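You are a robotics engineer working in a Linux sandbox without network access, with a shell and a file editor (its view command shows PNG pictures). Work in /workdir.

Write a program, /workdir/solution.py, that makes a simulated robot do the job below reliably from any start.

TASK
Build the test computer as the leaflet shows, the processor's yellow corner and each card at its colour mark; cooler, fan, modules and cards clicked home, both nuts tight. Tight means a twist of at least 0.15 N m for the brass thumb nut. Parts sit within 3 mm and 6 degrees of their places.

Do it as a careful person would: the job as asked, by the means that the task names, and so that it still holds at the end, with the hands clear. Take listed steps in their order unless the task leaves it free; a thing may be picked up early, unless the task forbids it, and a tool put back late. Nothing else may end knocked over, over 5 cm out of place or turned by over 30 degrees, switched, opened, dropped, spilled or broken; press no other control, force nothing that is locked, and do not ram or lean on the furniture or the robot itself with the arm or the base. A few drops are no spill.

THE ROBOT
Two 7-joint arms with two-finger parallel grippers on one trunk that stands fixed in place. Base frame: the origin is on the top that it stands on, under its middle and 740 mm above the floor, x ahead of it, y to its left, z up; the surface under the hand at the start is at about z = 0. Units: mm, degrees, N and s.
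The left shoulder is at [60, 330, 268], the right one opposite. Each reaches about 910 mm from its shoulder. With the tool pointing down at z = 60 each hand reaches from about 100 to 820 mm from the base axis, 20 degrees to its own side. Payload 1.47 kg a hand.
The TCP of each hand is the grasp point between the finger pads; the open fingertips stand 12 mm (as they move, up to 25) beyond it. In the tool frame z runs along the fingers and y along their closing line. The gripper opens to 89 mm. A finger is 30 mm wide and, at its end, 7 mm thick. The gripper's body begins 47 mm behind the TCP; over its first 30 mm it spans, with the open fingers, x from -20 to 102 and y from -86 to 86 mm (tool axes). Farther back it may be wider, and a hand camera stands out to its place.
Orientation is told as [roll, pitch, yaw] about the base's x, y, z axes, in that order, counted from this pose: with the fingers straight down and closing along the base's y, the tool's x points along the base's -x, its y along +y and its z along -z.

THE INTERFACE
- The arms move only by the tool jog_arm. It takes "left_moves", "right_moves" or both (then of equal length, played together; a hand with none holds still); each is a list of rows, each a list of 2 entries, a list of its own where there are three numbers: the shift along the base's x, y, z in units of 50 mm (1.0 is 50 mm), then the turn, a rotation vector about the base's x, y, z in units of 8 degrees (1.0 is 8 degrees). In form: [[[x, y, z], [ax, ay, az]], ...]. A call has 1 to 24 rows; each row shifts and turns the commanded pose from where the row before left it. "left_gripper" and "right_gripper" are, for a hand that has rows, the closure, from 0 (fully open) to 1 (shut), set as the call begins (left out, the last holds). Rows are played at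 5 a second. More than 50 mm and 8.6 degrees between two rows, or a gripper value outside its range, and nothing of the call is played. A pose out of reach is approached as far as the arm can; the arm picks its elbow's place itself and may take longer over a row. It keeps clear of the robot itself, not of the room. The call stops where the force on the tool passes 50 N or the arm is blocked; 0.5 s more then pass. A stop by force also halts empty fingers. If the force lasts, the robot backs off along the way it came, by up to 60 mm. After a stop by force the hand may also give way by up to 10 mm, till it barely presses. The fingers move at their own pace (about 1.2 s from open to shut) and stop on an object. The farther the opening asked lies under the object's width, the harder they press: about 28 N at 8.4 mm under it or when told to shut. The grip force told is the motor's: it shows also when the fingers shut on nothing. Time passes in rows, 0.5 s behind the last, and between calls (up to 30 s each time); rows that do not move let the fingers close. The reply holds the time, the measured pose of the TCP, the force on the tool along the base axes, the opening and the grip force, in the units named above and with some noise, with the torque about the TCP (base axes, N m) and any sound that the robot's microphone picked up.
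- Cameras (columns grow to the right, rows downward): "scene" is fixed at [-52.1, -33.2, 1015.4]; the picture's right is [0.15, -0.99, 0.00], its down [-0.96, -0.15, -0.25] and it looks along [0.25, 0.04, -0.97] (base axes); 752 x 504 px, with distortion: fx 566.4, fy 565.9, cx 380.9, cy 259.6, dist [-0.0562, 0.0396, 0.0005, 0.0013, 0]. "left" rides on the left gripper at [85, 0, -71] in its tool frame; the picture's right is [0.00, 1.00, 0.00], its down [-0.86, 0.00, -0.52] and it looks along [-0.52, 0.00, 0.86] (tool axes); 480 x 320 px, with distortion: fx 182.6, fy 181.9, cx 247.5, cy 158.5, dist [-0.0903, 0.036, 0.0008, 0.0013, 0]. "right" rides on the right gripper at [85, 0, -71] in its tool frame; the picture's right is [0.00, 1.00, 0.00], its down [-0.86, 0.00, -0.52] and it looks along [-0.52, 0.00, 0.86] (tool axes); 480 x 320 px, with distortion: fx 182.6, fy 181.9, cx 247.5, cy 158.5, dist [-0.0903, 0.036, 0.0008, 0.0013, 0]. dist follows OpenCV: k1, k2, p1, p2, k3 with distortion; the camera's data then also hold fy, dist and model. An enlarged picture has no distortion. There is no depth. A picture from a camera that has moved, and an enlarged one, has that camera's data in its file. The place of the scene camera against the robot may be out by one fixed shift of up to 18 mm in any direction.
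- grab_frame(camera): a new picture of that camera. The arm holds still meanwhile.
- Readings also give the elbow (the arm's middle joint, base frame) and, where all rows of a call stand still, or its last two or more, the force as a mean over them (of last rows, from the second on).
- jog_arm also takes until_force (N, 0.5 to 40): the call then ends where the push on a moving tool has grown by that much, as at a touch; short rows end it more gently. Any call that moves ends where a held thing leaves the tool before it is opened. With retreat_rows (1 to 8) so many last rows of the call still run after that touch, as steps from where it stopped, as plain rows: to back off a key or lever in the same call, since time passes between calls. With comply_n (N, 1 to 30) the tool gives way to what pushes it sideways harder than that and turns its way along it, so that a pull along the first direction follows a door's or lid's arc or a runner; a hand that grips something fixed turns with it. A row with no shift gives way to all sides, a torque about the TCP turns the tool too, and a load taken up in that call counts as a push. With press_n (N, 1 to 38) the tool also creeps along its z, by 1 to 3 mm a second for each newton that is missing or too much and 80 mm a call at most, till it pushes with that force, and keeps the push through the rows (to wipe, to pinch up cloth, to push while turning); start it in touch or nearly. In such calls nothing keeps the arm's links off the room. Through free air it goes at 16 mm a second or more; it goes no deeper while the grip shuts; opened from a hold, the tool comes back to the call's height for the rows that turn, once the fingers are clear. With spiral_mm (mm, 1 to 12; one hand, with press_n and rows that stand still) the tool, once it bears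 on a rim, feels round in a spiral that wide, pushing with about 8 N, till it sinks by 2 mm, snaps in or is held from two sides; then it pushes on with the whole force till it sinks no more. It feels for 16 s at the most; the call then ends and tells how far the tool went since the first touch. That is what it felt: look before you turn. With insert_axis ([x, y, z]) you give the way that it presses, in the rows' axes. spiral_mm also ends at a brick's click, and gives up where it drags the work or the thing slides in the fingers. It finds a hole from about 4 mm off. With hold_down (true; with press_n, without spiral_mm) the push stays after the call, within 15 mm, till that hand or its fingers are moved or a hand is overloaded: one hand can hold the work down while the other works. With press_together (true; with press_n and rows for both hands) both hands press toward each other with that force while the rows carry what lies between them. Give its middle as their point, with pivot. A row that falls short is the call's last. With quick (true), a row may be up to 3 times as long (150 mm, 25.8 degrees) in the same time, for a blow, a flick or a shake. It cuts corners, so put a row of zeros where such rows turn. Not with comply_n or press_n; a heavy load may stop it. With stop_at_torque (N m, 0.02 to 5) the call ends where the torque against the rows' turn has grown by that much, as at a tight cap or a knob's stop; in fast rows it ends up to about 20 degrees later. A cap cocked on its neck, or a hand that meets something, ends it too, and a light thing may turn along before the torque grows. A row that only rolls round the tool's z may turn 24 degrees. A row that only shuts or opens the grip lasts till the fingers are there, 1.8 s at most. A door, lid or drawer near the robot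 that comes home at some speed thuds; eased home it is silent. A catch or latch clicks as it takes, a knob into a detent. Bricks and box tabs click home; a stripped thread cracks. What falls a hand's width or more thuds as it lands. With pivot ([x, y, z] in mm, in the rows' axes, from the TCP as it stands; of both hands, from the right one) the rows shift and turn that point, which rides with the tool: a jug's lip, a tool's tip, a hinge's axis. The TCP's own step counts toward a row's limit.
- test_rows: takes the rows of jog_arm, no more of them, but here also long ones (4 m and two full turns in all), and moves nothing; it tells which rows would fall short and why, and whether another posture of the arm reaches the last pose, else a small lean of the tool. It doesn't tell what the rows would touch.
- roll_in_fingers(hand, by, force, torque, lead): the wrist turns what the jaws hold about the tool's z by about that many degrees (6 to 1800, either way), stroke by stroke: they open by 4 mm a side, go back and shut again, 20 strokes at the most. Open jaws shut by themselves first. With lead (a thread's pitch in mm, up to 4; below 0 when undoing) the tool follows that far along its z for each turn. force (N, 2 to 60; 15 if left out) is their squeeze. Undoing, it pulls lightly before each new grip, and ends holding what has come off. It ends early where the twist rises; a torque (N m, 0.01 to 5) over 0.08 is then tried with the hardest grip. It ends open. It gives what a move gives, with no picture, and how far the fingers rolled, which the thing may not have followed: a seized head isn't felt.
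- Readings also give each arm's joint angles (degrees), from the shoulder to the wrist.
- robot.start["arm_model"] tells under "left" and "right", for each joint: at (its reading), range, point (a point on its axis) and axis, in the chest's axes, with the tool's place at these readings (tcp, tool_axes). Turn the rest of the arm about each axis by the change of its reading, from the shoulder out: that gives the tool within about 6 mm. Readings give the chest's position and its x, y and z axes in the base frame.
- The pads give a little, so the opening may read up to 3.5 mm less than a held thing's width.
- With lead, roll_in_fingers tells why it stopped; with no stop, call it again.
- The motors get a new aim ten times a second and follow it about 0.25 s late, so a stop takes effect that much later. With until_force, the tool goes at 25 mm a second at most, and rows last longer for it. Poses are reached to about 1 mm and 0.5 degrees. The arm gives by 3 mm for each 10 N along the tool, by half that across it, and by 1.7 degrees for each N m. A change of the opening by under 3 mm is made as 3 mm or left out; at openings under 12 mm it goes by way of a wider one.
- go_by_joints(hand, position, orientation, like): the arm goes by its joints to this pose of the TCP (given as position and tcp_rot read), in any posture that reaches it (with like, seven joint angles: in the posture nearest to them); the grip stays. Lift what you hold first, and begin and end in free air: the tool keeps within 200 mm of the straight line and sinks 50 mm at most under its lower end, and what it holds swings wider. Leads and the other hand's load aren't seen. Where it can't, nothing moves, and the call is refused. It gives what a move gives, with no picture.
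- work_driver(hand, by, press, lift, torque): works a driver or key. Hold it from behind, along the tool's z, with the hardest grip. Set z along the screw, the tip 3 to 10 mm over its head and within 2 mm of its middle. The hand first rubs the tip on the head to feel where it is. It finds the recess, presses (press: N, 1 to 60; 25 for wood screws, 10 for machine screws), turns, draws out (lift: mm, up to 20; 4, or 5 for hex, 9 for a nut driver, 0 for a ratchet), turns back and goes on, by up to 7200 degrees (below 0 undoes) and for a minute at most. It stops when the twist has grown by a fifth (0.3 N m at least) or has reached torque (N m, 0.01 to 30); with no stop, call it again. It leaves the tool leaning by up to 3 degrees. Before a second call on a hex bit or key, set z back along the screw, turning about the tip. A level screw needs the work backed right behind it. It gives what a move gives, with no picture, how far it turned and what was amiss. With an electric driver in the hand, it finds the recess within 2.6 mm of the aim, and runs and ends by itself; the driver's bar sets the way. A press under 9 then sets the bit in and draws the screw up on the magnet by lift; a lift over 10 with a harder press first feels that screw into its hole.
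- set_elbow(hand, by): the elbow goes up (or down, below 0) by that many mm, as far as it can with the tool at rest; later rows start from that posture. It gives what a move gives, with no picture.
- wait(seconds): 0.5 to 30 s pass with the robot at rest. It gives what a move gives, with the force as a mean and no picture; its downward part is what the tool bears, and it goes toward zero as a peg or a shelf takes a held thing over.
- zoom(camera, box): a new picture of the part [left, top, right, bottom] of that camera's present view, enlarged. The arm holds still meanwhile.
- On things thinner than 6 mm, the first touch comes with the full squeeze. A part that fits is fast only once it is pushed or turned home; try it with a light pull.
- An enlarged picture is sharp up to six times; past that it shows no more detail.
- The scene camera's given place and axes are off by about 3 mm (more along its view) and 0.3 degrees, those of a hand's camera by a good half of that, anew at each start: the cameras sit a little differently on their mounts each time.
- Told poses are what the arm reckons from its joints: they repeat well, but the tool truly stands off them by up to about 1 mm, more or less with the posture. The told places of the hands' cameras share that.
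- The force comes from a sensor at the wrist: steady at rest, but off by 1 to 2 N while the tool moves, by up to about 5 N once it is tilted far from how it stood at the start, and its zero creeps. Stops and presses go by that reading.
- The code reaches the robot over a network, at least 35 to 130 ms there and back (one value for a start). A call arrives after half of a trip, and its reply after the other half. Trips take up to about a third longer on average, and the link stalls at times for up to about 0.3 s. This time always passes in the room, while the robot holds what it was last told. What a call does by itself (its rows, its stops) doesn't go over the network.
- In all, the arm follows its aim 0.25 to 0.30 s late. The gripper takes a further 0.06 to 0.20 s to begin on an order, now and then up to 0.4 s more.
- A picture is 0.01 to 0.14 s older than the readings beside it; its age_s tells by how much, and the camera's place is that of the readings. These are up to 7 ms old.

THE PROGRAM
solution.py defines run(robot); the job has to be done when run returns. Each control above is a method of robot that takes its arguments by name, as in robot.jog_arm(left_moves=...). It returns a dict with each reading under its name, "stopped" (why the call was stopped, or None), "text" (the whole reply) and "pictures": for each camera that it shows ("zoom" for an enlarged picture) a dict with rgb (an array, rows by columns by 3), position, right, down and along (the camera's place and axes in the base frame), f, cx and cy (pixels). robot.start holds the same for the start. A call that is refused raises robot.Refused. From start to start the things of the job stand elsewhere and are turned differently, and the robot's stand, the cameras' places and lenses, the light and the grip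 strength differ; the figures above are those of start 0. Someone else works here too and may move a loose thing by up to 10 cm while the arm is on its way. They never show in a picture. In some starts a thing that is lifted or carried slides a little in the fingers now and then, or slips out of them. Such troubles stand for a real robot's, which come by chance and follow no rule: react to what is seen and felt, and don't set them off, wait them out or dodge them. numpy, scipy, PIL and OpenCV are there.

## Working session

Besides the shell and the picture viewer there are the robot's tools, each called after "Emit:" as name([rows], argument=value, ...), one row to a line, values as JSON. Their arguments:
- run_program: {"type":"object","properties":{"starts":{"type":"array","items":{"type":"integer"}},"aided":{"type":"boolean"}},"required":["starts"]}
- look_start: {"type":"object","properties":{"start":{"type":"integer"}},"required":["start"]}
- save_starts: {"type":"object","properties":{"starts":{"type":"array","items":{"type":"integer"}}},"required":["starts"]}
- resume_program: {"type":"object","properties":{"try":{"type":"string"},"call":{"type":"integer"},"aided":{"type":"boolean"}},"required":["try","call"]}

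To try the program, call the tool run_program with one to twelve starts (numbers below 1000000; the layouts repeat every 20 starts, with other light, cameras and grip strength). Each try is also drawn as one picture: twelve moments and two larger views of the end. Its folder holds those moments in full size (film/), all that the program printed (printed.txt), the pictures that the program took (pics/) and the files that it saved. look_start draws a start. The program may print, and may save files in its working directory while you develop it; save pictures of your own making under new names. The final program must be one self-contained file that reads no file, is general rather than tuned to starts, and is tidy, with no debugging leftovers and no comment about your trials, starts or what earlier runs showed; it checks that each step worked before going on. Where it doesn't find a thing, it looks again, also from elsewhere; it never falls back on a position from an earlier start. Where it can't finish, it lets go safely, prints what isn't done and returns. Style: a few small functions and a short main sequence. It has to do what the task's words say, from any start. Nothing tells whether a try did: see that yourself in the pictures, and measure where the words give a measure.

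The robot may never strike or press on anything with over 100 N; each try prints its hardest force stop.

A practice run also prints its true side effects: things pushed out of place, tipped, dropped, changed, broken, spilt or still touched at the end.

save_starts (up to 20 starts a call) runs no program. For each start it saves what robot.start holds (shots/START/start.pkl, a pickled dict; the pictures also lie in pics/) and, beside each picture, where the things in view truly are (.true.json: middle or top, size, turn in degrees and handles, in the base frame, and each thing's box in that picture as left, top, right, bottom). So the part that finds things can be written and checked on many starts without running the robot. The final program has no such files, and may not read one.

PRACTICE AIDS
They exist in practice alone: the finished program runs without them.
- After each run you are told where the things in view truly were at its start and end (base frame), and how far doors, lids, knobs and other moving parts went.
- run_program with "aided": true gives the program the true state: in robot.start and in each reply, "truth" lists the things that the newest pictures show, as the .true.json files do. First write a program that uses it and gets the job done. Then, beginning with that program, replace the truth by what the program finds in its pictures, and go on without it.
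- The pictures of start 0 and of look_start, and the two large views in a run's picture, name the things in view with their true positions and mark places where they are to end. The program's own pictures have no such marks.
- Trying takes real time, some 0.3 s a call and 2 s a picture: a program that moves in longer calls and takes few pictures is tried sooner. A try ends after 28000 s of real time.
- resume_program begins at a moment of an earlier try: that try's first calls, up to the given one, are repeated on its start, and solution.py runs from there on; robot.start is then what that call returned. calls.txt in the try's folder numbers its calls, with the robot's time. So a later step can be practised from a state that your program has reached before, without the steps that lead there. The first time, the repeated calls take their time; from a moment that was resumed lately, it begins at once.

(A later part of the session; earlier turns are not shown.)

```bash
cd /workdir; cat src/i_*.py; cat src/f_*.py
```

```text
# ---------------------------------------------------------------- fitting the parts

SLIDES = (1.5, 0.3, 1.5, 0.3, 2, 0.3), (4, 0.3, 7, 0.3, 4, 0.3), (5, 0.3, 7, 0.3, 14, 0.3)    # in the fingers
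TWIST = 0.22    # N m, for the nuts


def measure_held(part, views, fingers):
    """Corrects the part's place in the fingers, where it may have slid."""
    best, weights = Match(None, SURE - 0.05, 0), (1, 0.03, 1, 8, 1, 0.03) if part.kind.is_board else 1
    for doubt in SLIDES:
        match = fit(part.shape, views, Guess(fingers @ part.place, fingers @ PAD, np.array(doubt) * weights), [])
        best = match if match.share > best.share + 0.05 else best
        if best.share > 0.85:
            break
    if best.pose is None:
        raise Trouble('it is not seen in the fingers')
    part.place = inv(fingers) @ best.pose
    if part.kind.is_board:
        tilt = np.degrees(np.arcsin(part.place[1, 2]))
        note('tilt', tilt) #DEV
        part.place = PAD @ frame(turn=(-tilt, 0, 0)) @ inv(PAD) @ part.place


def show(room, arm, part):
    """Shows a board to the other hand's camera, since its own sees it edge on; a card's colour tells its seat."""
    mirror = arm.chain.mirror
    arm.go(upright(330, 30 * mirror, 290, 180 - 17.4 * mirror) @ DOWN)
    view = room.other(arm).look(apply(arm.pose, (0, 0, 28)), part.shape.radius + 15)
    fingers, share, _ = fit(FINGER_BACKS, [view], Guess(arm.pose, arm.pose, (1.5, 0.01, 1.5, 0.01, 0.01, 0.01)), [])
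    if share < SURE:
        raise Trouble('the fingers are not to be seen')
    view.hand = [(fingers, hand_boxes(arm.gap))]
    measure_held(part, [view], fingers)
    if part.shape is CARD:
        pose, faces = fingers @ part.place, np.mgrid[-1:2:2, -50:51:10, -54:0:6].reshape(3, -1).T
        part.seat = room.marks[main_colour([view], apply(pose, faces), [(pose, CARD.boxes)])]


def stud_offset(room, arm, part):
    """By how much the part's stud, or the one nearer to the camera, stands off its place on the chassis."""
    tips = [room.chassis.pose @ upright(*stud, 118) for stud in STUDS if abs(stud[0] - part.seat[0]) < 100]
    tip = min(tips, key=lambda tip: np.linalg.norm((tip - arm.pose @ arm.mount)[:3, 3]))
    pose, share, _ = fit(STUD, [arm.look(tip[:3, 3], 25)], Guess(tip, tip, (1.5, 1.5, 0.2, 0.01, 0.01, 0.01)), [])
    return frame((inv(tip) @ pose)[:3, 3] * (share > 0.6))


def line_up(room, arm, part, aside):
    """Brings the part to just over its seat, measuring both on the way; gives the seat, and the tool's pose for it."""
    def seated():
        return room.chassis.pose @ seat @ inv(part.place) @ frame((0, aside, 0))

    if part.kind.is_board:
        show(room, arm, part)
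    margin, posture, seat = best_seat(room, arm, part, inv(part.place))
    note('seat', margin, yaw_of(seat)) #DEV
    if margin < 2 * TOO_TIGHT:
        if not part.kind.is_board:
            lay_down(room, arm, part)
        raise Trouble('its seat cannot be reached in this grip')
    arm.travel(posture, above(backed(seated(), 50), part, part.place))
    views, = arm.look_twice(apply(room.chassis.pose, part.seat), 110)
    if not measure(room, room.chassis, views, (2.5, 2.5, 1.5, 0.1, 0.1, 1)):
        raise Trouble('the chassis is not where it was')
    if not part.kind.is_board:
        measure_held(part, [arm.look(part.middle, part.shape.span + 10)], arm.pose)
    if part.shape in (BAR, NUT):
        seat = stud_offset(room, arm, part) @ seat
    arm.glide(above(seated(), part, part.place), within=2)
    arm.glide(raised(seated(), part.kind.entry + 10), until_force=8)
    view = arm.look(apply(room.chassis.pose, part.seat), 75)
    if len(view.edges(CHASSIS, room.chassis.pose, room.solids(room.chassis))[0]) > 40:
        measure(room, room.chassis, [view], (0.3, 0.3, 0.2, 0.05, 0.05, 0.1))
    if not part.kind.is_board:
        measure_held(part, [view], arm.pose)
    arm.glide(raised(seated(), part.kind.entry + 2), within=0.5, until_force=6)
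    return seat, seated()


def touches(arm, part, seated):
    """Lowers the part over its seat, then over places round it; gives each time how high it came to rest."""
    for x, y in (0, 0), *circle(0, 0, 1.2, 4), *circle(0, 0, 2.2, 8):
        arm.glide(frame((x, y, part.kind.entry + 2)) @ seated, 4, within=0.5)
        arm.touch(frame((x, y, -4)) @ seated)
        note('touch', arm.pose[2, 3] - seated[2, 3]) #DEV
        yield arm.pose[2, 3] - seated[2, 3]


def click_in(arm, part, seated):
    """Presses the part home, and with it what has come loose under it. Pins must first slip in under a light push."""
    entered = seated[2, 3] + (20 if part.kind.is_board else 3.5)
    for _ in touches(arm, part, seated):
        if arm.pose[2, 3] > entered:
            arm.bear_down(12, entered)
            note('pressed', (inv(seated) @ arm.pose)[:3, 3], arm.force) #DEV
            arm.ease()
        if arm.pose[2, 3] < entered + 0.5:
            arm.bear_down(part.kind.force, seated[2, 3] - 4, 6 * part.kind.is_board)
            arm.ease()
            break
    note('press', arm.room.clicks, (inv(seated) @ arm.pose)[:3, 3]) #DEV
    return arm.room.clicks > 0


def feel_in(arm, part, seated):
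    """Lowers the part till it, or the fingers, come to rest on more than a rim."""
    sunk = any(height < 7.5 for height in touches(arm, part, seated))
    arm.ease()
    return sunk


def start_thread(arm, part, seated):
    """Feels the nut onto its stud and turns it under a light push; a light pull shows whether the thread took it."""
    unloaded = arm.force
    height = arm.touch(raised(seated, 0))
    arm.feel_round()
    note('touch', height, 'sank to', (inv(seated) @ arm.pose)[:3, 3]) #DEV
    start = arm.aim
    arm.twist(STROKE, press_n=6)
    arm.relax()
    for _ in range(5):
        arm.jog(raised(arm.aim, 2), 1)
        note('pull', arm.force - unloaded) #DEV
        if unloaded[2] - arm.force[2] > 3.5:
            arm.ease()
            arm.grip(part.kind.width + 10)
            arm.jog(start)
            return True
    return False


def put(room, part):
    """Puts the held part in its place and lets go of it."""
    arm, insert = part.base, click_in if part.kind.force else start_thread if part.shape is NUT else feel_in
    for aside in (0, 1.3, -1.3) if part.kind.is_board else (0, 0):    # a board may stand on the lip of its slot
        seat, seated = line_up(room, arm, part, aside)
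        if insert(arm, part, seated):
            part.base, part.place = room.chassis, seat
            arm.grip(part.kind.width + 8)
            return arm
        arm.rise()
    if not part.kind.is_board:
        lay_down(room, arm, part)
    raise Trouble('it did not go in')


def return_to(room, part):
    """Brings a hand back over a part that is on its seat; its fingers go round a nut."""
    _, grip = next(part.kind.grips())
    _, posture, seat, arm = max(((*best_seat(room, arm, part, grip), arm) for arm in room.arms), key=by_worth)
    arm.travel(posture, above(backed(room.chassis.pose @ seat @ grip, 50), part, inv(grip)))
    if part.shape is NUT:
        part.place = seat
        if not measure(room, part, *arm.look_twice(part.middle, 45), (2, 2, 5, 0.3, 0.3, 0.1)):
            part.lose()
            raise Trouble('it is not on its stud')
        reach_for(room, part, arm, raised(grip, 3), posture)
        part.place = seat
    return arm


def tighten(part, arm):
    """Runs the nut down its stud, stroke by stroke, till it bears the twist without turning."""
    start = upright(*arm.pose[:2, 3], part.pose[2, 3] + 6.5 + fingertip(part.kind.width), yaw_of(arm.pose @ DOWN)) @ DOWN
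    for _ in range(30):
        arm.glide(start, within=2)
        arm.yield_through([STILL] * 4, gap=0, comply_n=2)
        tight = holds(arm, part.kind.width) and arm.twist(STROKE, stop_at_torque=TWIST)
        note('T', arm.reply[arm.side + '_wrist_torque']) #DEV
        arm.play([STILL], part.kind.width + 8)
        if tight:
            return
    raise Trouble('it does not get tight')


def nudges(room, part):
    """Pushes on the lid of a processor that lies on the rim of its socket, from the side on which it rides up."""
    wanted = part.seat - part.place[:3, 3] + 30 * part.place[:3, 2]
    for heading, turn in itertools.product(range(0, 360, 90), (0, 180)):
        way = upright(0, 0, 0, heading)[:3, 0]
        tips = frame(apply(part.place, -23.5 * way + 3 * UP)) @ leaning(heading + turn, 0, 0)
        shift = way * (5 + max((part.seat - part.place[:3, 3]) @ way, 0))
        yield wanted @ way, room.chassis.pose @ raised(tips, fingertip(0)), room.chassis.pose[:3, :3] @ shift


def sits_right(part):
    off, tilt = part.place[:3, 3] - part.seat, tilt_of(part.place)
    aside = np.abs(off[:2]).max()
    note('check', off, tilt, yaw_of(part.place)) #DEV
    if part.shape is PROCESSOR:    # on the rim of its socket it lies both aside and high
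        return aside + max(off[2], 0) < 1.5 and tilt < 1.6
    return aside < 3 and -3.5 < off[2] < 2 and tilt < 3


def check_seat(room, part, arm):
    """Measures a part that has been let go against the chassis, from the same two places."""
    for nudged in range(4):
        arm.grip(OPEN)
        wide, close = arm.look_twice(part.middle, 110, part.shape.span + 15)
        seen = measure(room, room.chassis, wide, (1, 1, 0.3, 0.05, 0.05, 0.5))
        seen = seen and measure(room, part, close, (2.5, 2.5, 1.5, 2, 2, 2))
        if seen and sits_right(part):
            return
        if not seen or part.shape is not PROCESSOR or nudged == 3:
            break
        push(room, part, nudges(room, part))
    if part.shape is not NUT:
        part.set(part.pose, None)
    raise Trouble('it does not sit right')


# ---------------------------------------------------------------- the things of the job

NOWHERE = upright(0, 0, -2000)
STROKE = 120    # how far the wrist turns a nut at a time


class Thing:
    """A thing with its place on what carries it: another thing, a hand, or None for the room."""

    def __init__(self, name, shape, base=None, place=NOWHERE):
        self.name, self.shape, self.base, self.place = name, shape, base, place

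    @property
    def pose(self):
        return self.place if self.base is None else self.base.pose @ self.place

    @property
    def middle(self):
        return apply(self.pose, self.shape.middle)

    @property
    def found(self):
        return self.pose[2, 3] > -1000

    def set(self, pose, base):
        self.base, self.place = base, pose if base is None else inv(base.pose) @ pose


@dataclass
class Kind:
    shape: Shape
    widths: tuple       # along its x, y and z, where the fingers can close on it
    tips: tuple         # heights on the part for the fingertips, the firmest first
    grip_yaws: tuple
    pitches: tuple      # how the hand may lean about its closing line
    seat_yaws: tuple    # the turns in which it fits
    entry: float        # from first touching its seat to home
    force: float = 0    # the most that it may take to click home

    def __post_init__(self):
        self.is_board = 0 < self.widths[0] < 4
        self.width = self.widths[0 if self.is_board else 1]
        self.core = -self.widths[2] / 2 * UP if self.is_board else self.shape.middle

    def width_in(self, grip):
        return self.widths[np.abs(grip[:3, 1]).argmax()]

    def is_edgewise(self, grip):
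        """Whether the fingers close on the edges of a board."""
        return self.is_board and abs(grip[0, 1]) < 0.7

    def opening_for(self, grip):
        return self.width_in(grip) + (17 if self.shape is CARD and not self.is_edgewise(grip) else 10)

    def grip(self, tips, yaw, pitch=0, aside=0):
        """The tool's pose on the part, with the fingertips at this height."""
        pads = upright(0, aside, tips + 13 * abs(np.sin(np.radians(pitch))), yaw) @ DOWN @ frame(turn=(0, pitch, 0))
        return pads @ frame((0, 0, -fingertip(self.width)))

    def grips(self):
        """The tool's poses in which the part can be fitted, each after its worth."""
        asides = (0, -15, 15) if self.is_board else (0,)
        for tips, yaw, pitch, aside in itertools.product(self.tips, self.grip_yaws, self.pitches, asides):
            yield 80 - 0.5 * abs(pitch) - 20 * self.tips.index(tips) - abs(aside), self.grip(tips, yaw, pitch, aside)


def up_to(angle):
    return range(-angle, angle + 1, 10)


KINDS = {'processor': Kind(PROCESSOR, (45, 45, 4.6), (-2.5,), (0, 180), up_to(10), (0,), 6),
         'cooler': Kind(COOLER, (52, 52, 0), (3, 12), (0, 180), up_to(20), (0, 180), 9, 30),
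         'fan': Kind(FAN, (50, 50, 12), (1.5, 5), (0, 90, 180, 270), up_to(20), (0, 90, 180, 270), 7.5, 30),
         'regulator': Kind(REGULATOR, (1.6, 66, 42), (-13, -9), (90, 270), up_to(30), (0,), 7, 22),
         'memory module': Kind(MEMORY, (3.6, 0, 31), (-22, -17), (90, 270), up_to(40), (-90, 90), 6, 22),
         'card': Kind(CARD, (1.6, 0, 70), (-16, -11), (90, 270), up_to(30), (0,), 9, 22),
         'clamp bar': Kind(BAR, (0, 14, 8), (1,), (0, 180), up_to(20), (0, 180), 19.5),
         'nut': Kind(NUT, (24, 24, 15), (1, 5.5), range(0, 360, 30), (0,), range(0, 360, 30), 12)}
# A processor with no room under its rim is taken by its lid, on which only the corners of the fingertips get a hold.
BY_LID = Kind(PROCESSOR, (28.2, 28.2, 0), (3.2,), (0, 90, 180, 270), (-12, 12), (0,), 6)


class Part(Thing):
    def __init__(self, kind, seat, holder=None, home=NOWHERE):
        super().__init__(kind, KINDS[kind].shape, holder, home)
        self.kind, self.seat, self.done, self.home = KINDS[kind], seat, False, Thing(kind, self.shape, holder, home)
        self.last_seen, self.missed_at = None, []
        self.ready, self.failed = False, []    # whether it can be fitted as it is held; grips that came to nothing

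    @property
    def foot(self):
        return upright(0, 0, self.shape.skin[:, 2].min() + 3)

    @property
    def bed(self):
        return apply(self.pose, self.shape.hull)[:, 2].min()

    @property
    def gripped_pose(self):
        """Its pose once the fingers have shut on it: a board that leans in its slot stands up."""
        foot, rights = self.pose @ self.foot, self.kind.is_board and tilt_of(self.pose) < 7
        return upright(*foot[:3, 3], yaw_of(foot)) @ inv(self.foot) if rights else self.pose

    def steadiness(self, pose):
        """How likely it is to stay in this pose, from 0 to 1: a board does not stand on its edge, save in its slot."""
        if not self.kind.is_board:
            return 1 if tilt_of(pose) < 25 or self.shape is NUT else 0.85
        at_home = np.linalg.norm(apply(pose, self.shape.middle) - self.home.middle) < 8
        return 1 if at_home else np.interp(abs(pose[2, 0]), (0.2, 0.4, 1), (0.5, 0.85, 1))

    def lose(self):
        self.last_seen = self.middle if self.found else self.last_seen
        self.set(NOWHERE, None)


class Room:
    def __init__(self, robot):
        self.robot, self.chassis = robot, Thing('chassis', CHASSIS)
        chips, cards = self.holders = Thing('chip holder', CHIP_HOLDER), Thing('card holder', CARD_HOLDER)
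        self.parts = [
            Part('processor', (*SOCKET, 24), chips, upright(-60, -10, 20)),
            Part('cooler', (*SOCKET, 28.5), chips, upright(-45, 62, 21)),
            Part('fan', (*SOCKET, 58.3), chips, upright(12, -10, 14)),
            Part('regulator', (*REGULATOR_SLOT, 59), chips, upright(70, 58, 54)),
            *(Part('memory module', (*slot, 48), chips, upright(-35, y, 43.3, -90))
              for slot, y in zip(MEMORY_SLOTS, (-66, -98))),
            *(Part('card', seat, cards, upright(x, -8.5, 84.3)) for seat, x in zip(CARD_SEATS[::-1], (15, -30, -75))),
            Part('clamp bar', (*np.mean(STUDS, 0), 98.2), cards, upright(70, -3, 19, 90)),
            *(Part('nut', (*stud, 106)) for stud in STUDS)]
        self.things = [self.chassis, *self.holders, *self.parts]
        self.clicks = 0    # catches that have taken since the last part was done, less those that have let go
        self.wall = -505   # the wall on the right stands beyond this y, and beyond all that is on the table
        self.arms = [Arm(robot, side, self) for side in ('right', 'left')]
        self.marks, self.before = {}, {}    # the card seat for each colour; each hand's wide view before this part
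        self.put_leaflet(420, 0)

    def put_leaflet(self, front, yaw):
        self.leaflet = upright(front, 0, 0, yaw) @ frame(turn=(0, 26, 0)), box((0, 200), (-330, 420), (0, 300))[None]

    def other(self, arm):
        return self.arms[arm is self.arms[0]]

    def solids(self, *without):
        return [(thing.pose, thing.shape.boxes) for thing in self.things if thing.found and thing not in without]

    def obstacles(self, *without):
        return self.solids(*without) + COLUMNS + [STAND, self.leaflet]

    def hand_room(self, tool, gap, part):
        """How far a hand that has come down to this pose keeps from everything but the part."""
        solids = near(self.solids(part) + [TABLE, STAND, self.leaflet], tool[:3, 3], 200)
        roughly = distance_to(solids, apply(tool, hand_skin(gap))).min()
        if roughly < -2:
            return roughly
        way = [backed(tool, distance) for distance in (0, 15, 30, 50, 80)]
        points = np.concatenate([apply(pose, hand_skin(gap, 12)) for pose in way[:3:2]])
        others = np.concatenate([apply(thing.pose, thing.shape.skin) for thing in self.things if thing is not part])
        others = others[(np.linalg.norm(others - tool[:3, 3], axis=1) < 170) & (others[:, 2] > points[:, 2].min() - 8)]
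        hands = [(pose, hand_boxes(gap)) for pose in way]
        return min(distance_to(solids, points).min(), distance_to(hands, others).min(initial=99))


def approach(room, arm, part, pose, grip, turns=()):
    """How much room the arm has to hold the part at this pose, and to turn it so; and the posture to come from."""
    tool = pose @ grip
    way = [above(backed(tool, 50), part, inv(grip)), backed(tool, 50), tool]
    space = 5 + 10 * room.hand_room(tool, part.kind.width_in(grip) + 10, part)
    if space < 2 * TOO_TIGHT:
        return space, None
    posture, margin = arm.posture_for(way + [pose @ upright(0, 0, 0, turn) @ grip for turn in turns])
    return min(margin, space), posture


def best_seat(room, arm, part, grip):
    """The room that the arm has at the seat, the posture to come from, and the part's pose on the chassis."""
    best = -1e4, None, None
    for yaw in part.kind.seat_yaws:
        seat, turns = upright(*part.seat, yaw), (-STROKE / 2, -STROKE) if part.shape is NUT else ()
        margin, posture = approach(room, arm, part, room.chassis.pose @ seat, grip, turns)
        best = max(best, (margin, posture, seat), key=by_worth)
        if margin > 30:
            break
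    return best
```

Emit:
run_program(starts=[312,313,314,315,316,317,318,319,320,321,322,323])

```text
start 312: the program ran to its end; ended at 2176 s after 959 calls; force stops 0; side effects: none; picture: runs/067_start312/film.png
truly, at the start (base frame, mm): test computer chassis middle [196.0, 111.0, 59.0], turned -90.0 degrees; processor middle [283.0, -116.0, 22.0], turned -99.0 degrees; clamp bar middle [223.0, 328.0, 23.0], turned -10.0 degrees; processor cooler middle [351.0, -142.0, 35.0], turned -99.0 degrees; cooler fan middle [352.0, -14.0, 6.0], turned -85.0 degrees; regulator module middle [330.0, -250.0, 33.0], turned -99.0 degrees; memory module middle [224.0, -132.0, 28.0], turned -99.0 degrees; memory module middle [192.0, -127.0, 28.0], turned -99.0 degrees; video card middle [248.0, 463.0, 52.0], turned -100.0 degrees; sound card middle [240.0, 419.0, 52.0], turned -100.0 degrees; modem card middle [232.0, 374.0, 52.0], turned -100.0 degrees; brass thumb nut middle [185.0, -234.0, 18.0], turned 81.0 degrees; brass thumb nut middle [227.0, -253.0, 18.0], turned -20.0 degrees; computer leaflet middle [563.0, 121.0, 133.0], turned -90.0 degrees; chip holder middle [283.0, -177.0, 14.0], turned -99.0 degrees; card holder middle [239.0, 397.0, 14.0], turned -100.0 degrees
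truly, at the end (base frame, mm): test computer chassis middle [196.0, 112.0, 59.0], turned -90.0 degrees; processor middle [221.0, 56.0, 26.0], turned -90.0 degrees; clamp bar middle [287.0, 159.0, 102.0], turned -90.0 degrees; processor cooler middle [221.0, 56.0, 42.0], turned -90.0 degrees; cooler fan middle [221.0, 56.0, 65.0], turned -90.0 degrees; regulator module middle [221.0, -6.0, 39.0], turned -90.0 degrees; memory module middle [134.0, 41.0, 33.0], turned 90.0 degrees; memory module middle [110.0, 41.0, 32.0], turned -90.0 degrees; video card middle [222.0, 200.0, 59.0], turned -90.0 degrees; sound card middle [223.0, 160.0, 60.0], turned -90.0 degrees; modem card middle [223.0, 119.0, 59.0], turned -90.0 degrees; brass thumb nut middle [286.0, 232.0, 113.0], turned -149.0 degrees; brass thumb nut middle [286.0, 88.0, 113.0], turned 153.0 degrees
card: it slipped out
card: the left hand met something
card: it is not where it was
The computer is built.

start 313: the program ran to its end; ended at 2139 s after 1020 calls; force stops 0; side effects: none; picture: runs/067_start313/film.png
truly, at the start (base frame, mm): test computer chassis middle [245.0, 77.0, 59.0], turned -26.0 degrees; processor middle [268.0, -151.0, 22.0], turned -100.0 degrees; clamp bar middle [303.0, 290.0, 23.0], turned -9.0 degrees; processor cooler middle [336.0, -178.0, 35.0], turned -100.0 degrees; cooler fan middle [256.0, -222.0, 20.0], turned -100.0 degrees; regulator module middle [314.0, -286.0, 33.0], turned -100.0 degrees; memory module middle [209.0, -166.0, 28.0], turned -100.0 degrees; memory module middle [178.0, -161.0, 28.0], turned -100.0 degrees; video card middle [324.0, 426.0, 52.0], turned -99.0 degrees; sound card middle [317.0, 381.0, 52.0], turned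 -99.0 degrees; modem card middle [310.0, 337.0, 52.0], turned -99.0 degrees; brass thumb nut middle [224.0, -277.0, 18.0], turned 80.0 degrees; computer leaflet middle [564.0, 64.0, 133.0], turned -93.0 degrees; chip holder middle [268.0, -212.0, 14.0], turned -100.0 degrees; card holder middle [316.0, 359.0, 14.0], turned -99.0 degrees
truly, at the end (base frame, mm): test computer chassis middle [243.0, 75.0, 59.0], turned -26.0 degrees; processor middle [304.0, 74.0, 26.0], turned -26.0 degrees; clamp bar middle [240.0, 177.0, 102.0], turned -26.0 degrees; processor cooler middle [304.0, 73.0, 42.0], turned -26.0 degrees; cooler fan middle [304.0, 73.0, 65.0], turned -26.0 degrees; regulator module middle [360.0, 46.0, 39.0], turned -26.0 degrees; memory module middle [280.0, -11.0, 33.0], turned -26.0 degrees; memory module middle [269.0, -33.0, 32.0], turned 154.0 degrees; video card middle [175.0, 138.0, 59.0], turned -26.0 degrees; sound card middle [211.0, 120.0, 59.0], turned -26.0 degrees; modem card middle [248.0, 103.0, 59.0], turned -26.0 degrees; brass thumb nut middle [304.0, 146.0, 113.0], turned 37.0 degrees; brass thumb nut middle [174.0, 209.0, 113.0], turned 15.0 degrees
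clamp bar: the left hand met something
nut: it found no way there; nothing moved
nut: it found no way there; nothing moved
nut: the left hand was held up
nut: it slipped out
nut: the left hand was held up
nut: it found no way there; nothing moved
nut: it found no way there; nothing moved
The computer is built.

start 314: the program ran to its end; ended at 1454 s after 701 calls; force stops 0; side effects: none; picture: runs/067_start314/film.png
truly, at the start (base frame, mm): test computer chassis middle [330.0, 65.0, 59.0], turned -81.0 degrees; processor middle [275.0, -145.0, 22.0], turned -90.0 degrees; clamp bar middle [342.0, 291.0, 23.0], turned 9.0 degrees; processor cooler middle [347.0, -160.0, 35.0], turned -90.0 degrees; cooler fan middle [275.0, -217.0, 20.0], turned -90.0 degrees; regulator module middle [343.0, -270.0, 33.0], turned -90.0 degrees; memory module middle [220.0, -170.0, 28.0], turned -90.0 degrees; memory module middle [188.0, -170.0, 28.0], turned -90.0 degrees; video card middle [322.0, 426.0, 52.0], turned -81.0 degrees; sound card middle [329.0, 382.0, 52.0], turned -81.0 degrees; modem card middle [336.0, 337.0, 52.0], turned -81.0 degrees; brass thumb nut middle [318.0, -309.0, 9.0], turned -171.0 degrees; brass thumb nut middle [213.0, -290.0, 18.0], turned -18.0 degrees; computer leaflet middle [580.0, 70.0, 133.0], turned -90.0 degrees; chip holder middle [285.0, -205.0, 14.0], turned -90.0 degrees; card holder middle [335.0, 360.0, 14.0], turned -81.0 degrees
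truly, at the end (base frame, mm): test computer chassis middle [330.0, 65.0, 59.0], turned -81.0 degrees; processor middle [363.0, 14.0, 26.0], turned -81.0 degrees; clamp bar middle [413.0, 126.0, 102.0], turned -82.0 degrees; processor cooler middle [363.0, 14.0, 42.0], turned -81.0 degrees; cooler fan middle [363.0, 14.0, 65.0], turned -82.0 degrees; regulator module middle [372.0, -48.0, 39.0], turned -81.0 degrees; memory module middle [279.0, -13.0, 33.0], turned -81.0 degrees; memory module middle [255.0, -17.0, 32.0], turned -81.0 degrees; video card middle [343.0, 157.0, 59.0], turned -81.0 degrees; sound card middle [349.0, 117.0, 59.0], turned -81.0 degrees; modem card middle [355.0, 77.0, 59.0], turned -81.0 degrees; brass thumb nut middle [402.0, 197.0, 113.0], turned -1.0 degrees; brass thumb nut middle [423.0, 55.0, 113.0], turned -1.0 degrees
The computer is built.

start 315: the program ran to its end; ended at 1711 s after 870 calls; force stops 0; side effects: none; picture: runs/067_start315/film.png
truly, at the start (base frame, mm): test computer chassis middle [306.0, 13.0, 59.0], turned -88.0 degrees; processor middle [324.0, -209.0, 22.0], turned -90.0 degrees; clamp bar middle [336.0, 232.0, 23.0], turned 6.0 degrees; processor cooler middle [396.0, -223.0, 35.0], turned -90.0 degrees; cooler fan middle [325.0, -281.0, 20.0], turned -90.0 degrees; regulator module middle [393.0, -333.0, 33.0], turned -90.0 degrees; memory module middle [269.0, -235.0, 28.0], turned -90.0 degrees; memory module middle [237.0, -235.0, 28.0], turned -90.0 degrees; video card middle [321.0, 368.0, 52.0], turned -84.0 degrees; sound card middle [326.0, 323.0, 52.0], turned -84.0 degrees; modem card middle [331.0, 278.0, 52.0], turned -84.0 degrees; brass thumb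 nut middle [247.0, -342.0, 18.0], turned 90.0 degrees; brass thumb nut middle [292.0, -342.0, 18.0], turned -57.0 degrees; computer leaflet middle [615.0, -26.0, 133.0], turned -89.0 degrees; chip holder middle [334.0, -269.0, 14.0], turned -90.0 degrees; card holder middle [331.0, 302.0, 14.0], turned -84.0 degrees
truly, at the end (base frame, mm): test computer chassis middle [305.0, 12.0, 59.0], turned -88.0 degrees; processor middle [332.0, -43.0, 26.0], turned -88.0 degrees; clamp bar middle [394.0, 63.0, 102.0], turned -88.0 degrees; processor cooler middle [332.0, -43.0, 42.0], turned -88.0 degrees; cooler fan middle [332.0, -43.0, 65.0], turned -88.0 degrees; regulator module middle [335.0, -105.0, 39.0], turned -88.0 degrees; memory module middle [246.0, -60.0, 32.0], turned -88.0 degrees; memory module middle [222.0, -61.0, 32.0], turned -88.0 degrees; video card middle [328.0, 102.0, 59.0], turned -88.0 degrees; sound card middle [330.0, 61.0, 59.0], turned -88.0 degrees; modem card middle [332.0, 21.0, 59.0], turned -88.0 degrees; brass thumb nut middle [396.0, -8.0, 113.0], turned -99.0 degrees; brass thumb nut middle [391.0, 135.0, 113.0], turned 90.0 degrees
memory module: the left hand met something
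memory module: the left hand met something
memory module: the left hand met something
memory module: the left hand met something
nut: it is not where it was
The computer is built.

start 316: the program ran to its end; ended at 1797 s after 848 calls; force stops 0; side effects: none; picture: runs/067_start316/film.png
truly, at the start (base frame, mm): test computer chassis middle [331.0, 23.0, 59.0], turned 24.0 degrees; processor middle [325.0, -195.0, 22.0], turned -90.0 degrees; clamp bar middle [335.0, 242.0, 23.0], turned 12.0 degrees; processor cooler middle [397.0, -210.0, 35.0], turned -90.0 degrees; cooler fan middle [325.0, -267.0, 20.0], turned -90.0 degrees; regulator module middle [393.0, -320.0, 33.0], turned -90.0 degrees; memory module middle [270.0, -220.0, 28.0], turned -90.0 degrees; memory module middle [238.0, -220.0, 28.0], turned -90.0 degrees; video card middle [307.0, 376.0, 52.0], turned -78.0 degrees; sound card middle [317.0, 332.0, 52.0], turned -78.0 degrees; modem card middle [326.0, 288.0, 52.0], turned -78.0 degrees; brass thumb nut middle [372.0, -359.0, 11.0], turned -11.0 degrees; brass thumb nut middle [303.0, -327.0, 18.0], turned 90.0 degrees; chip holder middle [335.0, -255.0, 14.0], turned -90.0 degrees; computer leaflet middle [619.0, 54.0, 133.0], turned -91.0 degrees; card holder middle [324.0, 311.0, 14.0], turned -78.0 degrees
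truly, at the end (base frame, mm): test computer chassis middle [331.0, 23.0, 59.0], turned 24.0 degrees; processor middle [372.0, 69.0, 26.0], turned 24.0 degrees; clamp bar middle [365.0, 248.0, 23.0], turned 14.0 degrees; processor cooler middle [372.0, 69.0, 42.0], turned 24.0 degrees; cooler fan middle [372.0, 69.0, 65.0], turned 24.0 degrees; regulator module middle [429.0, 94.0, 39.0], turned 24.0 degrees; memory module middle [400.0, -276.0, 2.0], turned -147.0 degrees; memory module middle [246.0, -6.0, 50.0], turned -128.0 degrees; video card middle [363.0, 388.0, 52.0], turned -76.0 degrees; sound card middle [374.0, 344.0, 52.0], turned -76.0 degrees; modem card middle [385.0, 301.0, 52.0], turned -76.0 degrees; brass thumb nut middle [372.0, -350.0, 8.0], turned -19.0 degrees; brass thumb nut middle [342.0, -315.0, 8.0], turned -95.0 degrees
cooler: the right hand met something
cooler: the right hand met something
memory module: the right hand met something
memory module: the right hand met something
memory module: the right hand met something
memory module: the right hand met something
memory module: the right arm was stopped on its way
memory module: the left hand met something
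memory module: the fingers missed it
memory module: it is not where it was
memory module: the fingers missed it
memory module: the chassis is not to be seen
memory module: it is not where it was
memory module: the chassis is not to be seen
memory module: the chassis is not to be seen
memory module: the fingers missed it
memory module: the chassis is not to be seen
Not done: memory module, memory module, card, card, card, clamp bar, nut, nut

start 317: the program ran to its end; ended at 1577 s after 746 calls; force stops 0; side effects: none; picture: runs/067_start317/film.png
truly, at the start (base frame, mm): test computer chassis middle [227.0, 46.0, 59.0], turned 164.0 degrees; processor middle [275.0, -196.0, 22.0], turned -92.0 degrees; clamp bar middle [244.0, 244.0, 23.0], turned -3.0 degrees; processor cooler middle [346.0, -214.0, 35.0], turned -92.0 degrees; cooler fan middle [272.0, -268.0, 20.0], turned -92.0 degrees; regulator module middle [337.0, -323.0, 33.0], turned -92.0 degrees; memory module middle [218.0, -219.0, 28.0], turned -92.0 degrees; memory module middle [186.0, -217.0, 28.0], turned -92.0 degrees; video card middle [250.0, 381.0, 52.0], turned -93.0 degrees; sound card middle [248.0, 336.0, 52.0], turned -93.0 degrees; modem card middle [246.0, 291.0, 52.0], turned -93.0 degrees; brass thumb nut middle [328.0, -362.0, 11.0], turned 159.0 degrees; brass thumb nut middle [243.0, -359.0, 10.0], turned -115.0 degrees; computer leaflet middle [567.0, -4.0, 133.0], turned -89.0 degrees; chip holder middle [282.0, -256.0, 14.0], turned -92.0 degrees; card holder middle [250.0, 314.0, 14.0], turned -93.0 degrees
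truly, at the end (base frame, mm): test computer chassis middle [226.0, 45.0, 59.0], turned 164.0 degrees; clamp bar middle [249.0, -55.0, 102.0], turned 165.0 degrees; processor cooler middle [166.0, 36.0, 42.0], turned 164.0 degrees; cooler fan middle [166.0, 36.0, 65.0], turned -106.0 degrees; regulator module middle [106.0, 53.0, 39.0], turned 164.0 degrees; memory module middle [175.0, 124.0, 32.0], turned 164.0 degrees; memory module middle [182.0, 147.0, 32.0], turned 164.0 degrees; video card middle [305.0, -4.0, 59.0], turned 164.0 degrees; sound card middle [266.0, 7.0, 59.0], turned 164.0 degrees; modem card middle [227.0, 18.0, 59.0], turned 164.0 degrees; brass thumb nut middle [318.0, -74.0, 113.0], turned -140.0 degrees; brass thumb nut middle [179.0, -35.0, 113.0], turned -76.0 degrees
The computer is built.

start 318: the program ran to its end; ended at 1613 s after 812 calls; force stops 0; side effects: none; picture: runs/067_start318/film.png
truly, at the start (base frame, mm): test computer chassis middle [264.0, 16.0, 59.0], turned 153.0 degrees; processor middle [318.0, -198.0, 22.0], turned -87.0 degrees; clamp bar middle [352.0, 244.0, 23.0], turned -14.0 degrees; processor cooler middle [391.0, -210.0, 35.0], turned -87.0 degrees; cooler fan middle [322.0, -270.0, 20.0], turned -87.0 degrees; regulator module middle [393.0, -320.0, 33.0], turned -87.0 degrees; memory module middle [265.0, -226.0, 28.0], turned -87.0 degrees; memory module middle [233.0, -228.0, 28.0], turned -87.0 degrees; video card middle [385.0, 376.0, 52.0], turned -104.0 degrees; sound card middle [374.0, 333.0, 52.0], turned -104.0 degrees; modem card middle [364.0, 289.0, 52.0], turned -104.0 degrees; brass thumb nut middle [216.0, -358.0, 10.0], turned -170.0 degrees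; brass thumb nut middle [455.0, -358.0, 8.0], turned -146.0 degrees; computer leaflet middle [613.0, 53.0, 133.0], turned -89.0 degrees; chip holder middle [332.0, -258.0, 14.0], turned -87.0 degrees; card holder middle [372.0, 311.0, 14.0], turned -104.0 degrees
truly, at the end (base frame, mm): test computer chassis middle [262.0, 15.0, 59.0], turned 152.0 degrees; processor middle [201.0, 19.0, 26.0], turned 152.0 degrees; clamp bar middle [263.0, -87.0, 102.0], turned 153.0 degrees; processor cooler middle [201.0, 19.0, 42.0], turned 152.0 degrees; cooler fan middle [201.0, 19.0, 65.0], turned 152.0 degrees; regulator module middle [146.0, 48.0, 39.0], turned 152.0 degrees; memory module middle [229.0, 103.0, 33.0], turned 152.0 degrees; memory module middle [240.0, 124.0, 32.0], turned -28.0 degrees; video card middle [328.0, -50.0, 59.0], turned 152.0 degrees; sound card middle [293.0, -31.0, 59.0], turned 152.0 degrees; modem card middle [257.0, -12.0, 59.0], turned 152.0 degrees; brass thumb nut middle [199.0, -54.0, 113.0], turned 125.0 degrees; brass thumb nut middle [326.0, -121.0, 113.0], turned 37.0 degrees
memory module: the left hand met something
The computer is built.

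start 319: the program ran to its end; ended at 1549 s after 733 calls; force stops 0; side effects: none; picture: runs/067_start319/film.png
truly, at the start (base frame, mm): test computer chassis middle [303.0, 21.0, 59.0], turned -162.0 degrees; processor middle [331.0, -202.0, 22.0], turned -86.0 degrees; clamp bar middle [327.0, 240.0, 23.0], turned 3.0 degrees; processor cooler middle [404.0, -212.0, 35.0], turned -86.0 degrees; cooler fan middle [336.0, -274.0, 20.0], turned -86.0 degrees; regulator module middle [407.0, -322.0, 33.0], turned -86.0 degrees; memory module middle [277.0, -231.0, 28.0], turned -86.0 degrees; memory module middle [246.0, -233.0, 28.0], turned -86.0 degrees; video card middle [320.0, 376.0, 52.0], turned -87.0 degrees; sound card middle [323.0, 332.0, 52.0], turned -87.0 degrees; modem card middle [325.0, 287.0, 52.0], turned -87.0 degrees; brass thumb nut middle [262.0, -339.0, 18.0], turned 94.0 degrees; brass thumb nut middle [393.0, -368.0, 11.0], turned -179.0 degrees; computer leaflet middle [609.0, 6.0, 133.0], turned -87.0 degrees; chip holder middle [345.0, -261.0, 14.0], turned -86.0 degrees; card holder middle [326.0, 310.0, 14.0], turned -87.0 degrees
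truly, at the end (base frame, mm): test computer chassis middle [303.0, 20.0, 59.0], turned -162.0 degrees; processor middle [257.0, -21.0, 26.0], turned -163.0 degrees; clamp bar middle [377.0, -51.0, 102.0], turned -163.0 degrees; processor cooler middle [257.0, -21.0, 42.0], turned 18.0 degrees; cooler fan middle [257.0, -21.0, 65.0], turned -162.0 degrees; regulator module middle [198.0, -40.0, 39.0], turned -162.0 degrees; memory module middle [217.0, 58.0, 32.0], turned -162.0 degrees; memory module middle [210.0, 81.0, 33.0], turned -162.0 degrees; video card middle [396.0, 21.0, 59.0], turned -162.0 degrees; sound card middle [357.0, 9.0, 59.0], turned -162.0 degrees; modem card middle [318.0, -3.0, 59.0], turned -162.0 degrees; brass thumb nut middle [307.0, -74.0, 113.0], turned -120.0 degrees; brass thumb nut middle [445.0, -30.0, 113.0], turned 170.0 degrees
The computer is built.

start 320: the program ran to its end; ended at 1763 s after 838 calls; force stops 0; side effects: none; picture: runs/067_start320/film.png
truly, at the start (base frame, mm): test computer chassis middle [233.0, 53.0, 59.0], turned 180.0 degrees; processor middle [225.0, -195.0, 22.0], turned -90.0 degrees; clamp bar middle [264.0, 233.0, 23.0], turned -8.0 degrees; processor cooler middle [152.0, -102.0, 23.0], turned 177.0 degrees; cooler fan middle [266.0, -109.0, 6.0], turned 81.0 degrees; regulator module middle [293.0, -320.0, 33.0], turned -90.0 degrees; memory module middle [170.0, -220.0, 28.0], turned -90.0 degrees; memory module middle [138.0, -220.0, 28.0], turned -90.0 degrees; video card middle [283.0, 368.0, 52.0], turned -98.0 degrees; sound card middle [277.0, 324.0, 52.0], turned -98.0 degrees; modem card middle [271.0, 279.0, 52.0], turned -98.0 degrees; brass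 thumb nut middle [262.0, -365.0, 10.0], turned 131.0 degrees; brass thumb nut middle [203.0, -327.0, 18.0], turned 90.0 degrees; computer leaflet middle [520.0, 29.0, 133.0], turned -90.0 degrees; chip holder middle [235.0, -255.0, 14.0], turned -90.0 degrees; card holder middle [276.0, 302.0, 14.0], turned -98.0 degrees
truly, at the end (base frame, mm): test computer chassis middle [233.0, 53.0, 59.0], turned 180.0 degrees; clamp bar middle [281.0, -38.0, 102.0], turned 180.0 degrees; processor cooler middle [177.0, 29.0, 42.0], turned 0.0 degrees; cooler fan middle [177.0, 29.0, 65.0], turned 90.0 degrees; regulator module middle [115.0, 30.0, 39.0], turned 180.0 degrees; memory module middle [163.0, 116.0, 32.0], turned 180.0 degrees; memory module middle [164.0, 140.0, 33.0], turned 180.0 degrees; video card middle [322.0, 26.0, 59.0], turned 180.0 degrees; sound card middle [281.0, 26.0, 59.0], turned 180.0 degrees; modem card middle [240.0, 26.0, 59.0], turned 180.0 degrees; brass thumb nut middle [208.0, -37.0, 113.0], turned -39.0 degrees; brass thumb nut middle [352.0, -38.0, 113.0], turned 118.0 degrees
The computer is built.

start 321: the program ran to its end; ended at 1799 s after 919 calls; force stops 0; side effects: none; picture: runs/067_start321/film.png
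truly, at the start (base frame, mm): test computer chassis middle [226.0, 115.0, 59.0], turned 2.0 degrees; processor middle [275.0, -145.0, 22.0], turned -90.0 degrees; clamp bar middle [241.0, 287.0, 23.0], turned -11.0 degrees; processor cooler middle [347.0, -160.0, 35.0], turned -90.0 degrees; cooler fan middle [266.0, -64.0, 6.0], turned -158.0 degrees; regulator module middle [343.0, -270.0, 33.0], turned -90.0 degrees; memory module middle [220.0, -170.0, 28.0], turned -90.0 degrees; memory module middle [188.0, -170.0, 28.0], turned -90.0 degrees; video card middle [267.0, 422.0, 52.0], turned -101.0 degrees; sound card middle [259.0, 377.0, 52.0], turned -101.0 degrees; modem card middle [250.0, 333.0, 52.0], turned -101.0 degrees; brass thumb nut middle [302.0, -312.0, 10.0], turned 16.0 degrees; brass thumb nut middle [253.0, -277.0, 18.0], turned 90.0 degrees; computer leaflet middle [566.0, 62.0, 133.0], turned -87.0 degrees; chip holder middle [285.0, -205.0, 14.0], turned -90.0 degrees; card holder middle [257.0, 355.0, 14.0], turned -101.0 degrees
truly, at the end (base frame, mm): test computer chassis middle [224.0, 118.0, 59.0], turned 3.0 degrees; processor middle [278.0, 146.0, 26.0], turned 3.0 degrees; clamp bar middle [170.0, 206.0, 102.0], turned 3.0 degrees; processor cooler middle [278.0, 146.0, 42.0], turned 3.0 degrees; cooler fan middle [278.0, 146.0, 65.0], turned 3.0 degrees; regulator module middle [340.0, 149.0, 39.0], turned 3.0 degrees; memory module middle [297.0, 59.0, 32.0], turned 3.0 degrees; memory module middle [298.0, 35.0, 33.0], turned 3.0 degrees; video card middle [133.0, 140.0, 59.0], turned 3.0 degrees; sound card middle [174.0, 142.0, 59.0], turned 3.0 degrees; modem card middle [214.0, 144.0, 59.0], turned 3.0 degrees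; brass thumb nut middle [243.0, 209.0, 113.0], turned -115.0 degrees; brass thumb nut middle [99.0, 202.0, 113.0], turned 104.0 degrees
nut: the right hand was held up
nut: it found no way there; nothing moved
nut: it found no way there; nothing moved
nut: it found no way there; nothing moved
nut: it found no way there; nothing moved
nut: it found no way there; nothing moved
nut: it found no way there; nothing moved
The computer is built.

start 322: the program ran to its end; ended at 1746 s after 815 calls; force stops 0; side effects: none; picture: runs/067_start322/film.png
truly, at the start (base frame, mm): test computer chassis middle [333.0, 66.0, 59.0], turned -179.0 degrees; processor middle [324.0, -219.0, 22.0], turned -91.0 degrees; clamp bar middle [347.0, 232.0, 23.0], turned -10.0 degrees; processor cooler middle [312.0, -102.0, 23.0], turned -22.0 degrees; cooler fan middle [323.0, -291.0, 20.0], turned -91.0 degrees; regulator module middle [390.0, -345.0, 33.0], turned -91.0 degrees; memory module middle [268.0, -243.0, 28.0], turned -91.0 degrees; memory module middle [236.0, -243.0, 28.0], turned -91.0 degrees; video card middle [371.0, 366.0, 52.0], turned -100.0 degrees; sound card middle [363.0, 322.0, 52.0], turned -100.0 degrees; modem card middle [355.0, 278.0, 52.0], turned -100.0 degrees; brass thumb nut middle [244.0, -350.0, 18.0], turned 89.0 degrees; brass thumb nut middle [300.0, -351.0, 18.0], turned 89.0 degrees; computer leaflet middle [629.0, -109.0, 133.0], turned -88.0 degrees; chip holder middle [333.0, -279.0, 14.0], turned -91.0 degrees; card holder middle [362.0, 300.0, 14.0], turned -100.0 degrees
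truly, at the end (base frame, mm): test computer chassis middle [332.0, 64.0, 59.0], turned -179.0 degrees; clamp bar middle [381.0, -27.0, 102.0], turned 1.0 degrees; processor cooler middle [276.0, 38.0, 42.0], turned -179.0 degrees; cooler fan middle [276.0, 38.0, 65.0], turned -179.0 degrees; regulator module middle [214.0, 38.0, 39.0], turned -179.0 degrees; memory module middle [261.0, 125.0, 32.0], turned -179.0 degrees; memory module middle [261.0, 149.0, 33.0], turned -179.0 degrees; video card middle [421.0, 38.0, 59.0], turned -179.0 degrees; sound card middle [380.0, 38.0, 59.0], turned -179.0 degrees; modem card middle [340.0, 37.0, 59.0], turned -179.0 degrees; brass thumb nut middle [453.0, -25.0, 113.0], turned 108.0 degrees; brass thumb nut middle [309.0, -27.0, 113.0], turned 122.0 degrees
clamp bar: the left hand met something
clamp bar: the left hand met something
The computer is built.

start 323: the program ran to its end; ended at 1534 s after 744 calls; force stops 0; side effects: none; picture: runs/067_start323/film.png
truly, at the start (base frame, mm): test computer chassis middle [267.0, 17.0, 59.0], turned 156.0 degrees; processor middle [333.0, -198.0, 22.0], turned -87.0 degrees; clamp bar middle [325.0, 250.0, 23.0], turned -22.0 degrees; processor cooler middle [406.0, -210.0, 35.0], turned -87.0 degrees; cooler fan middle [336.0, -270.0, 20.0], turned -87.0 degrees; regulator module middle [407.0, -320.0, 33.0], turned -87.0 degrees; memory module middle [279.0, -226.0, 28.0], turned -87.0 degrees; memory module middle [247.0, -227.0, 28.0], turned -87.0 degrees; video card middle [375.0, 377.0, 52.0], turned -112.0 degrees; sound card middle [359.0, 335.0, 52.0], turned -112.0 degrees; modem card middle [342.0, 293.0, 52.0], turned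 -112.0 degrees; brass thumb nut middle [363.0, -362.0, 10.0], turned -175.0 degrees; brass thumb nut middle [296.0, -333.0, 18.0], turned -97.0 degrees; chip holder middle [346.0, -258.0, 14.0], turned -87.0 degrees; computer leaflet middle [610.0, 14.0, 133.0], turned -88.0 degrees; card holder middle [353.0, 314.0, 14.0], turned -112.0 degrees
truly, at the end (base frame, mm): test computer chassis middle [266.0, 17.0, 59.0], turned 156.0 degrees; processor middle [205.0, 17.0, 26.0], turned 156.0 degrees; clamp bar middle [274.0, -86.0, 102.0], turned 156.0 degrees; processor cooler middle [205.0, 17.0, 42.0], turned 156.0 degrees; cooler fan middle [205.0, 17.0, 65.0], turned 156.0 degrees; regulator module middle [148.0, 41.0, 39.0], turned 156.0 degrees; memory module middle [227.0, 102.0, 32.0], turned 156.0 degrees; memory module middle [237.0, 124.0, 32.0], turned -24.0 degrees; video card middle [337.0, -43.0, 59.0], turned 156.0 degrees; sound card middle [300.0, -27.0, 60.0], turned 156.0 degrees; modem card middle [262.0, -10.0, 59.0], turned 156.0 degrees; brass thumb nut middle [340.0, -114.0, 113.0], turned 131.0 degrees; brass thumb nut middle [208.0, -56.0, 113.0], turned 74.0 degrees
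The computer is built.
```

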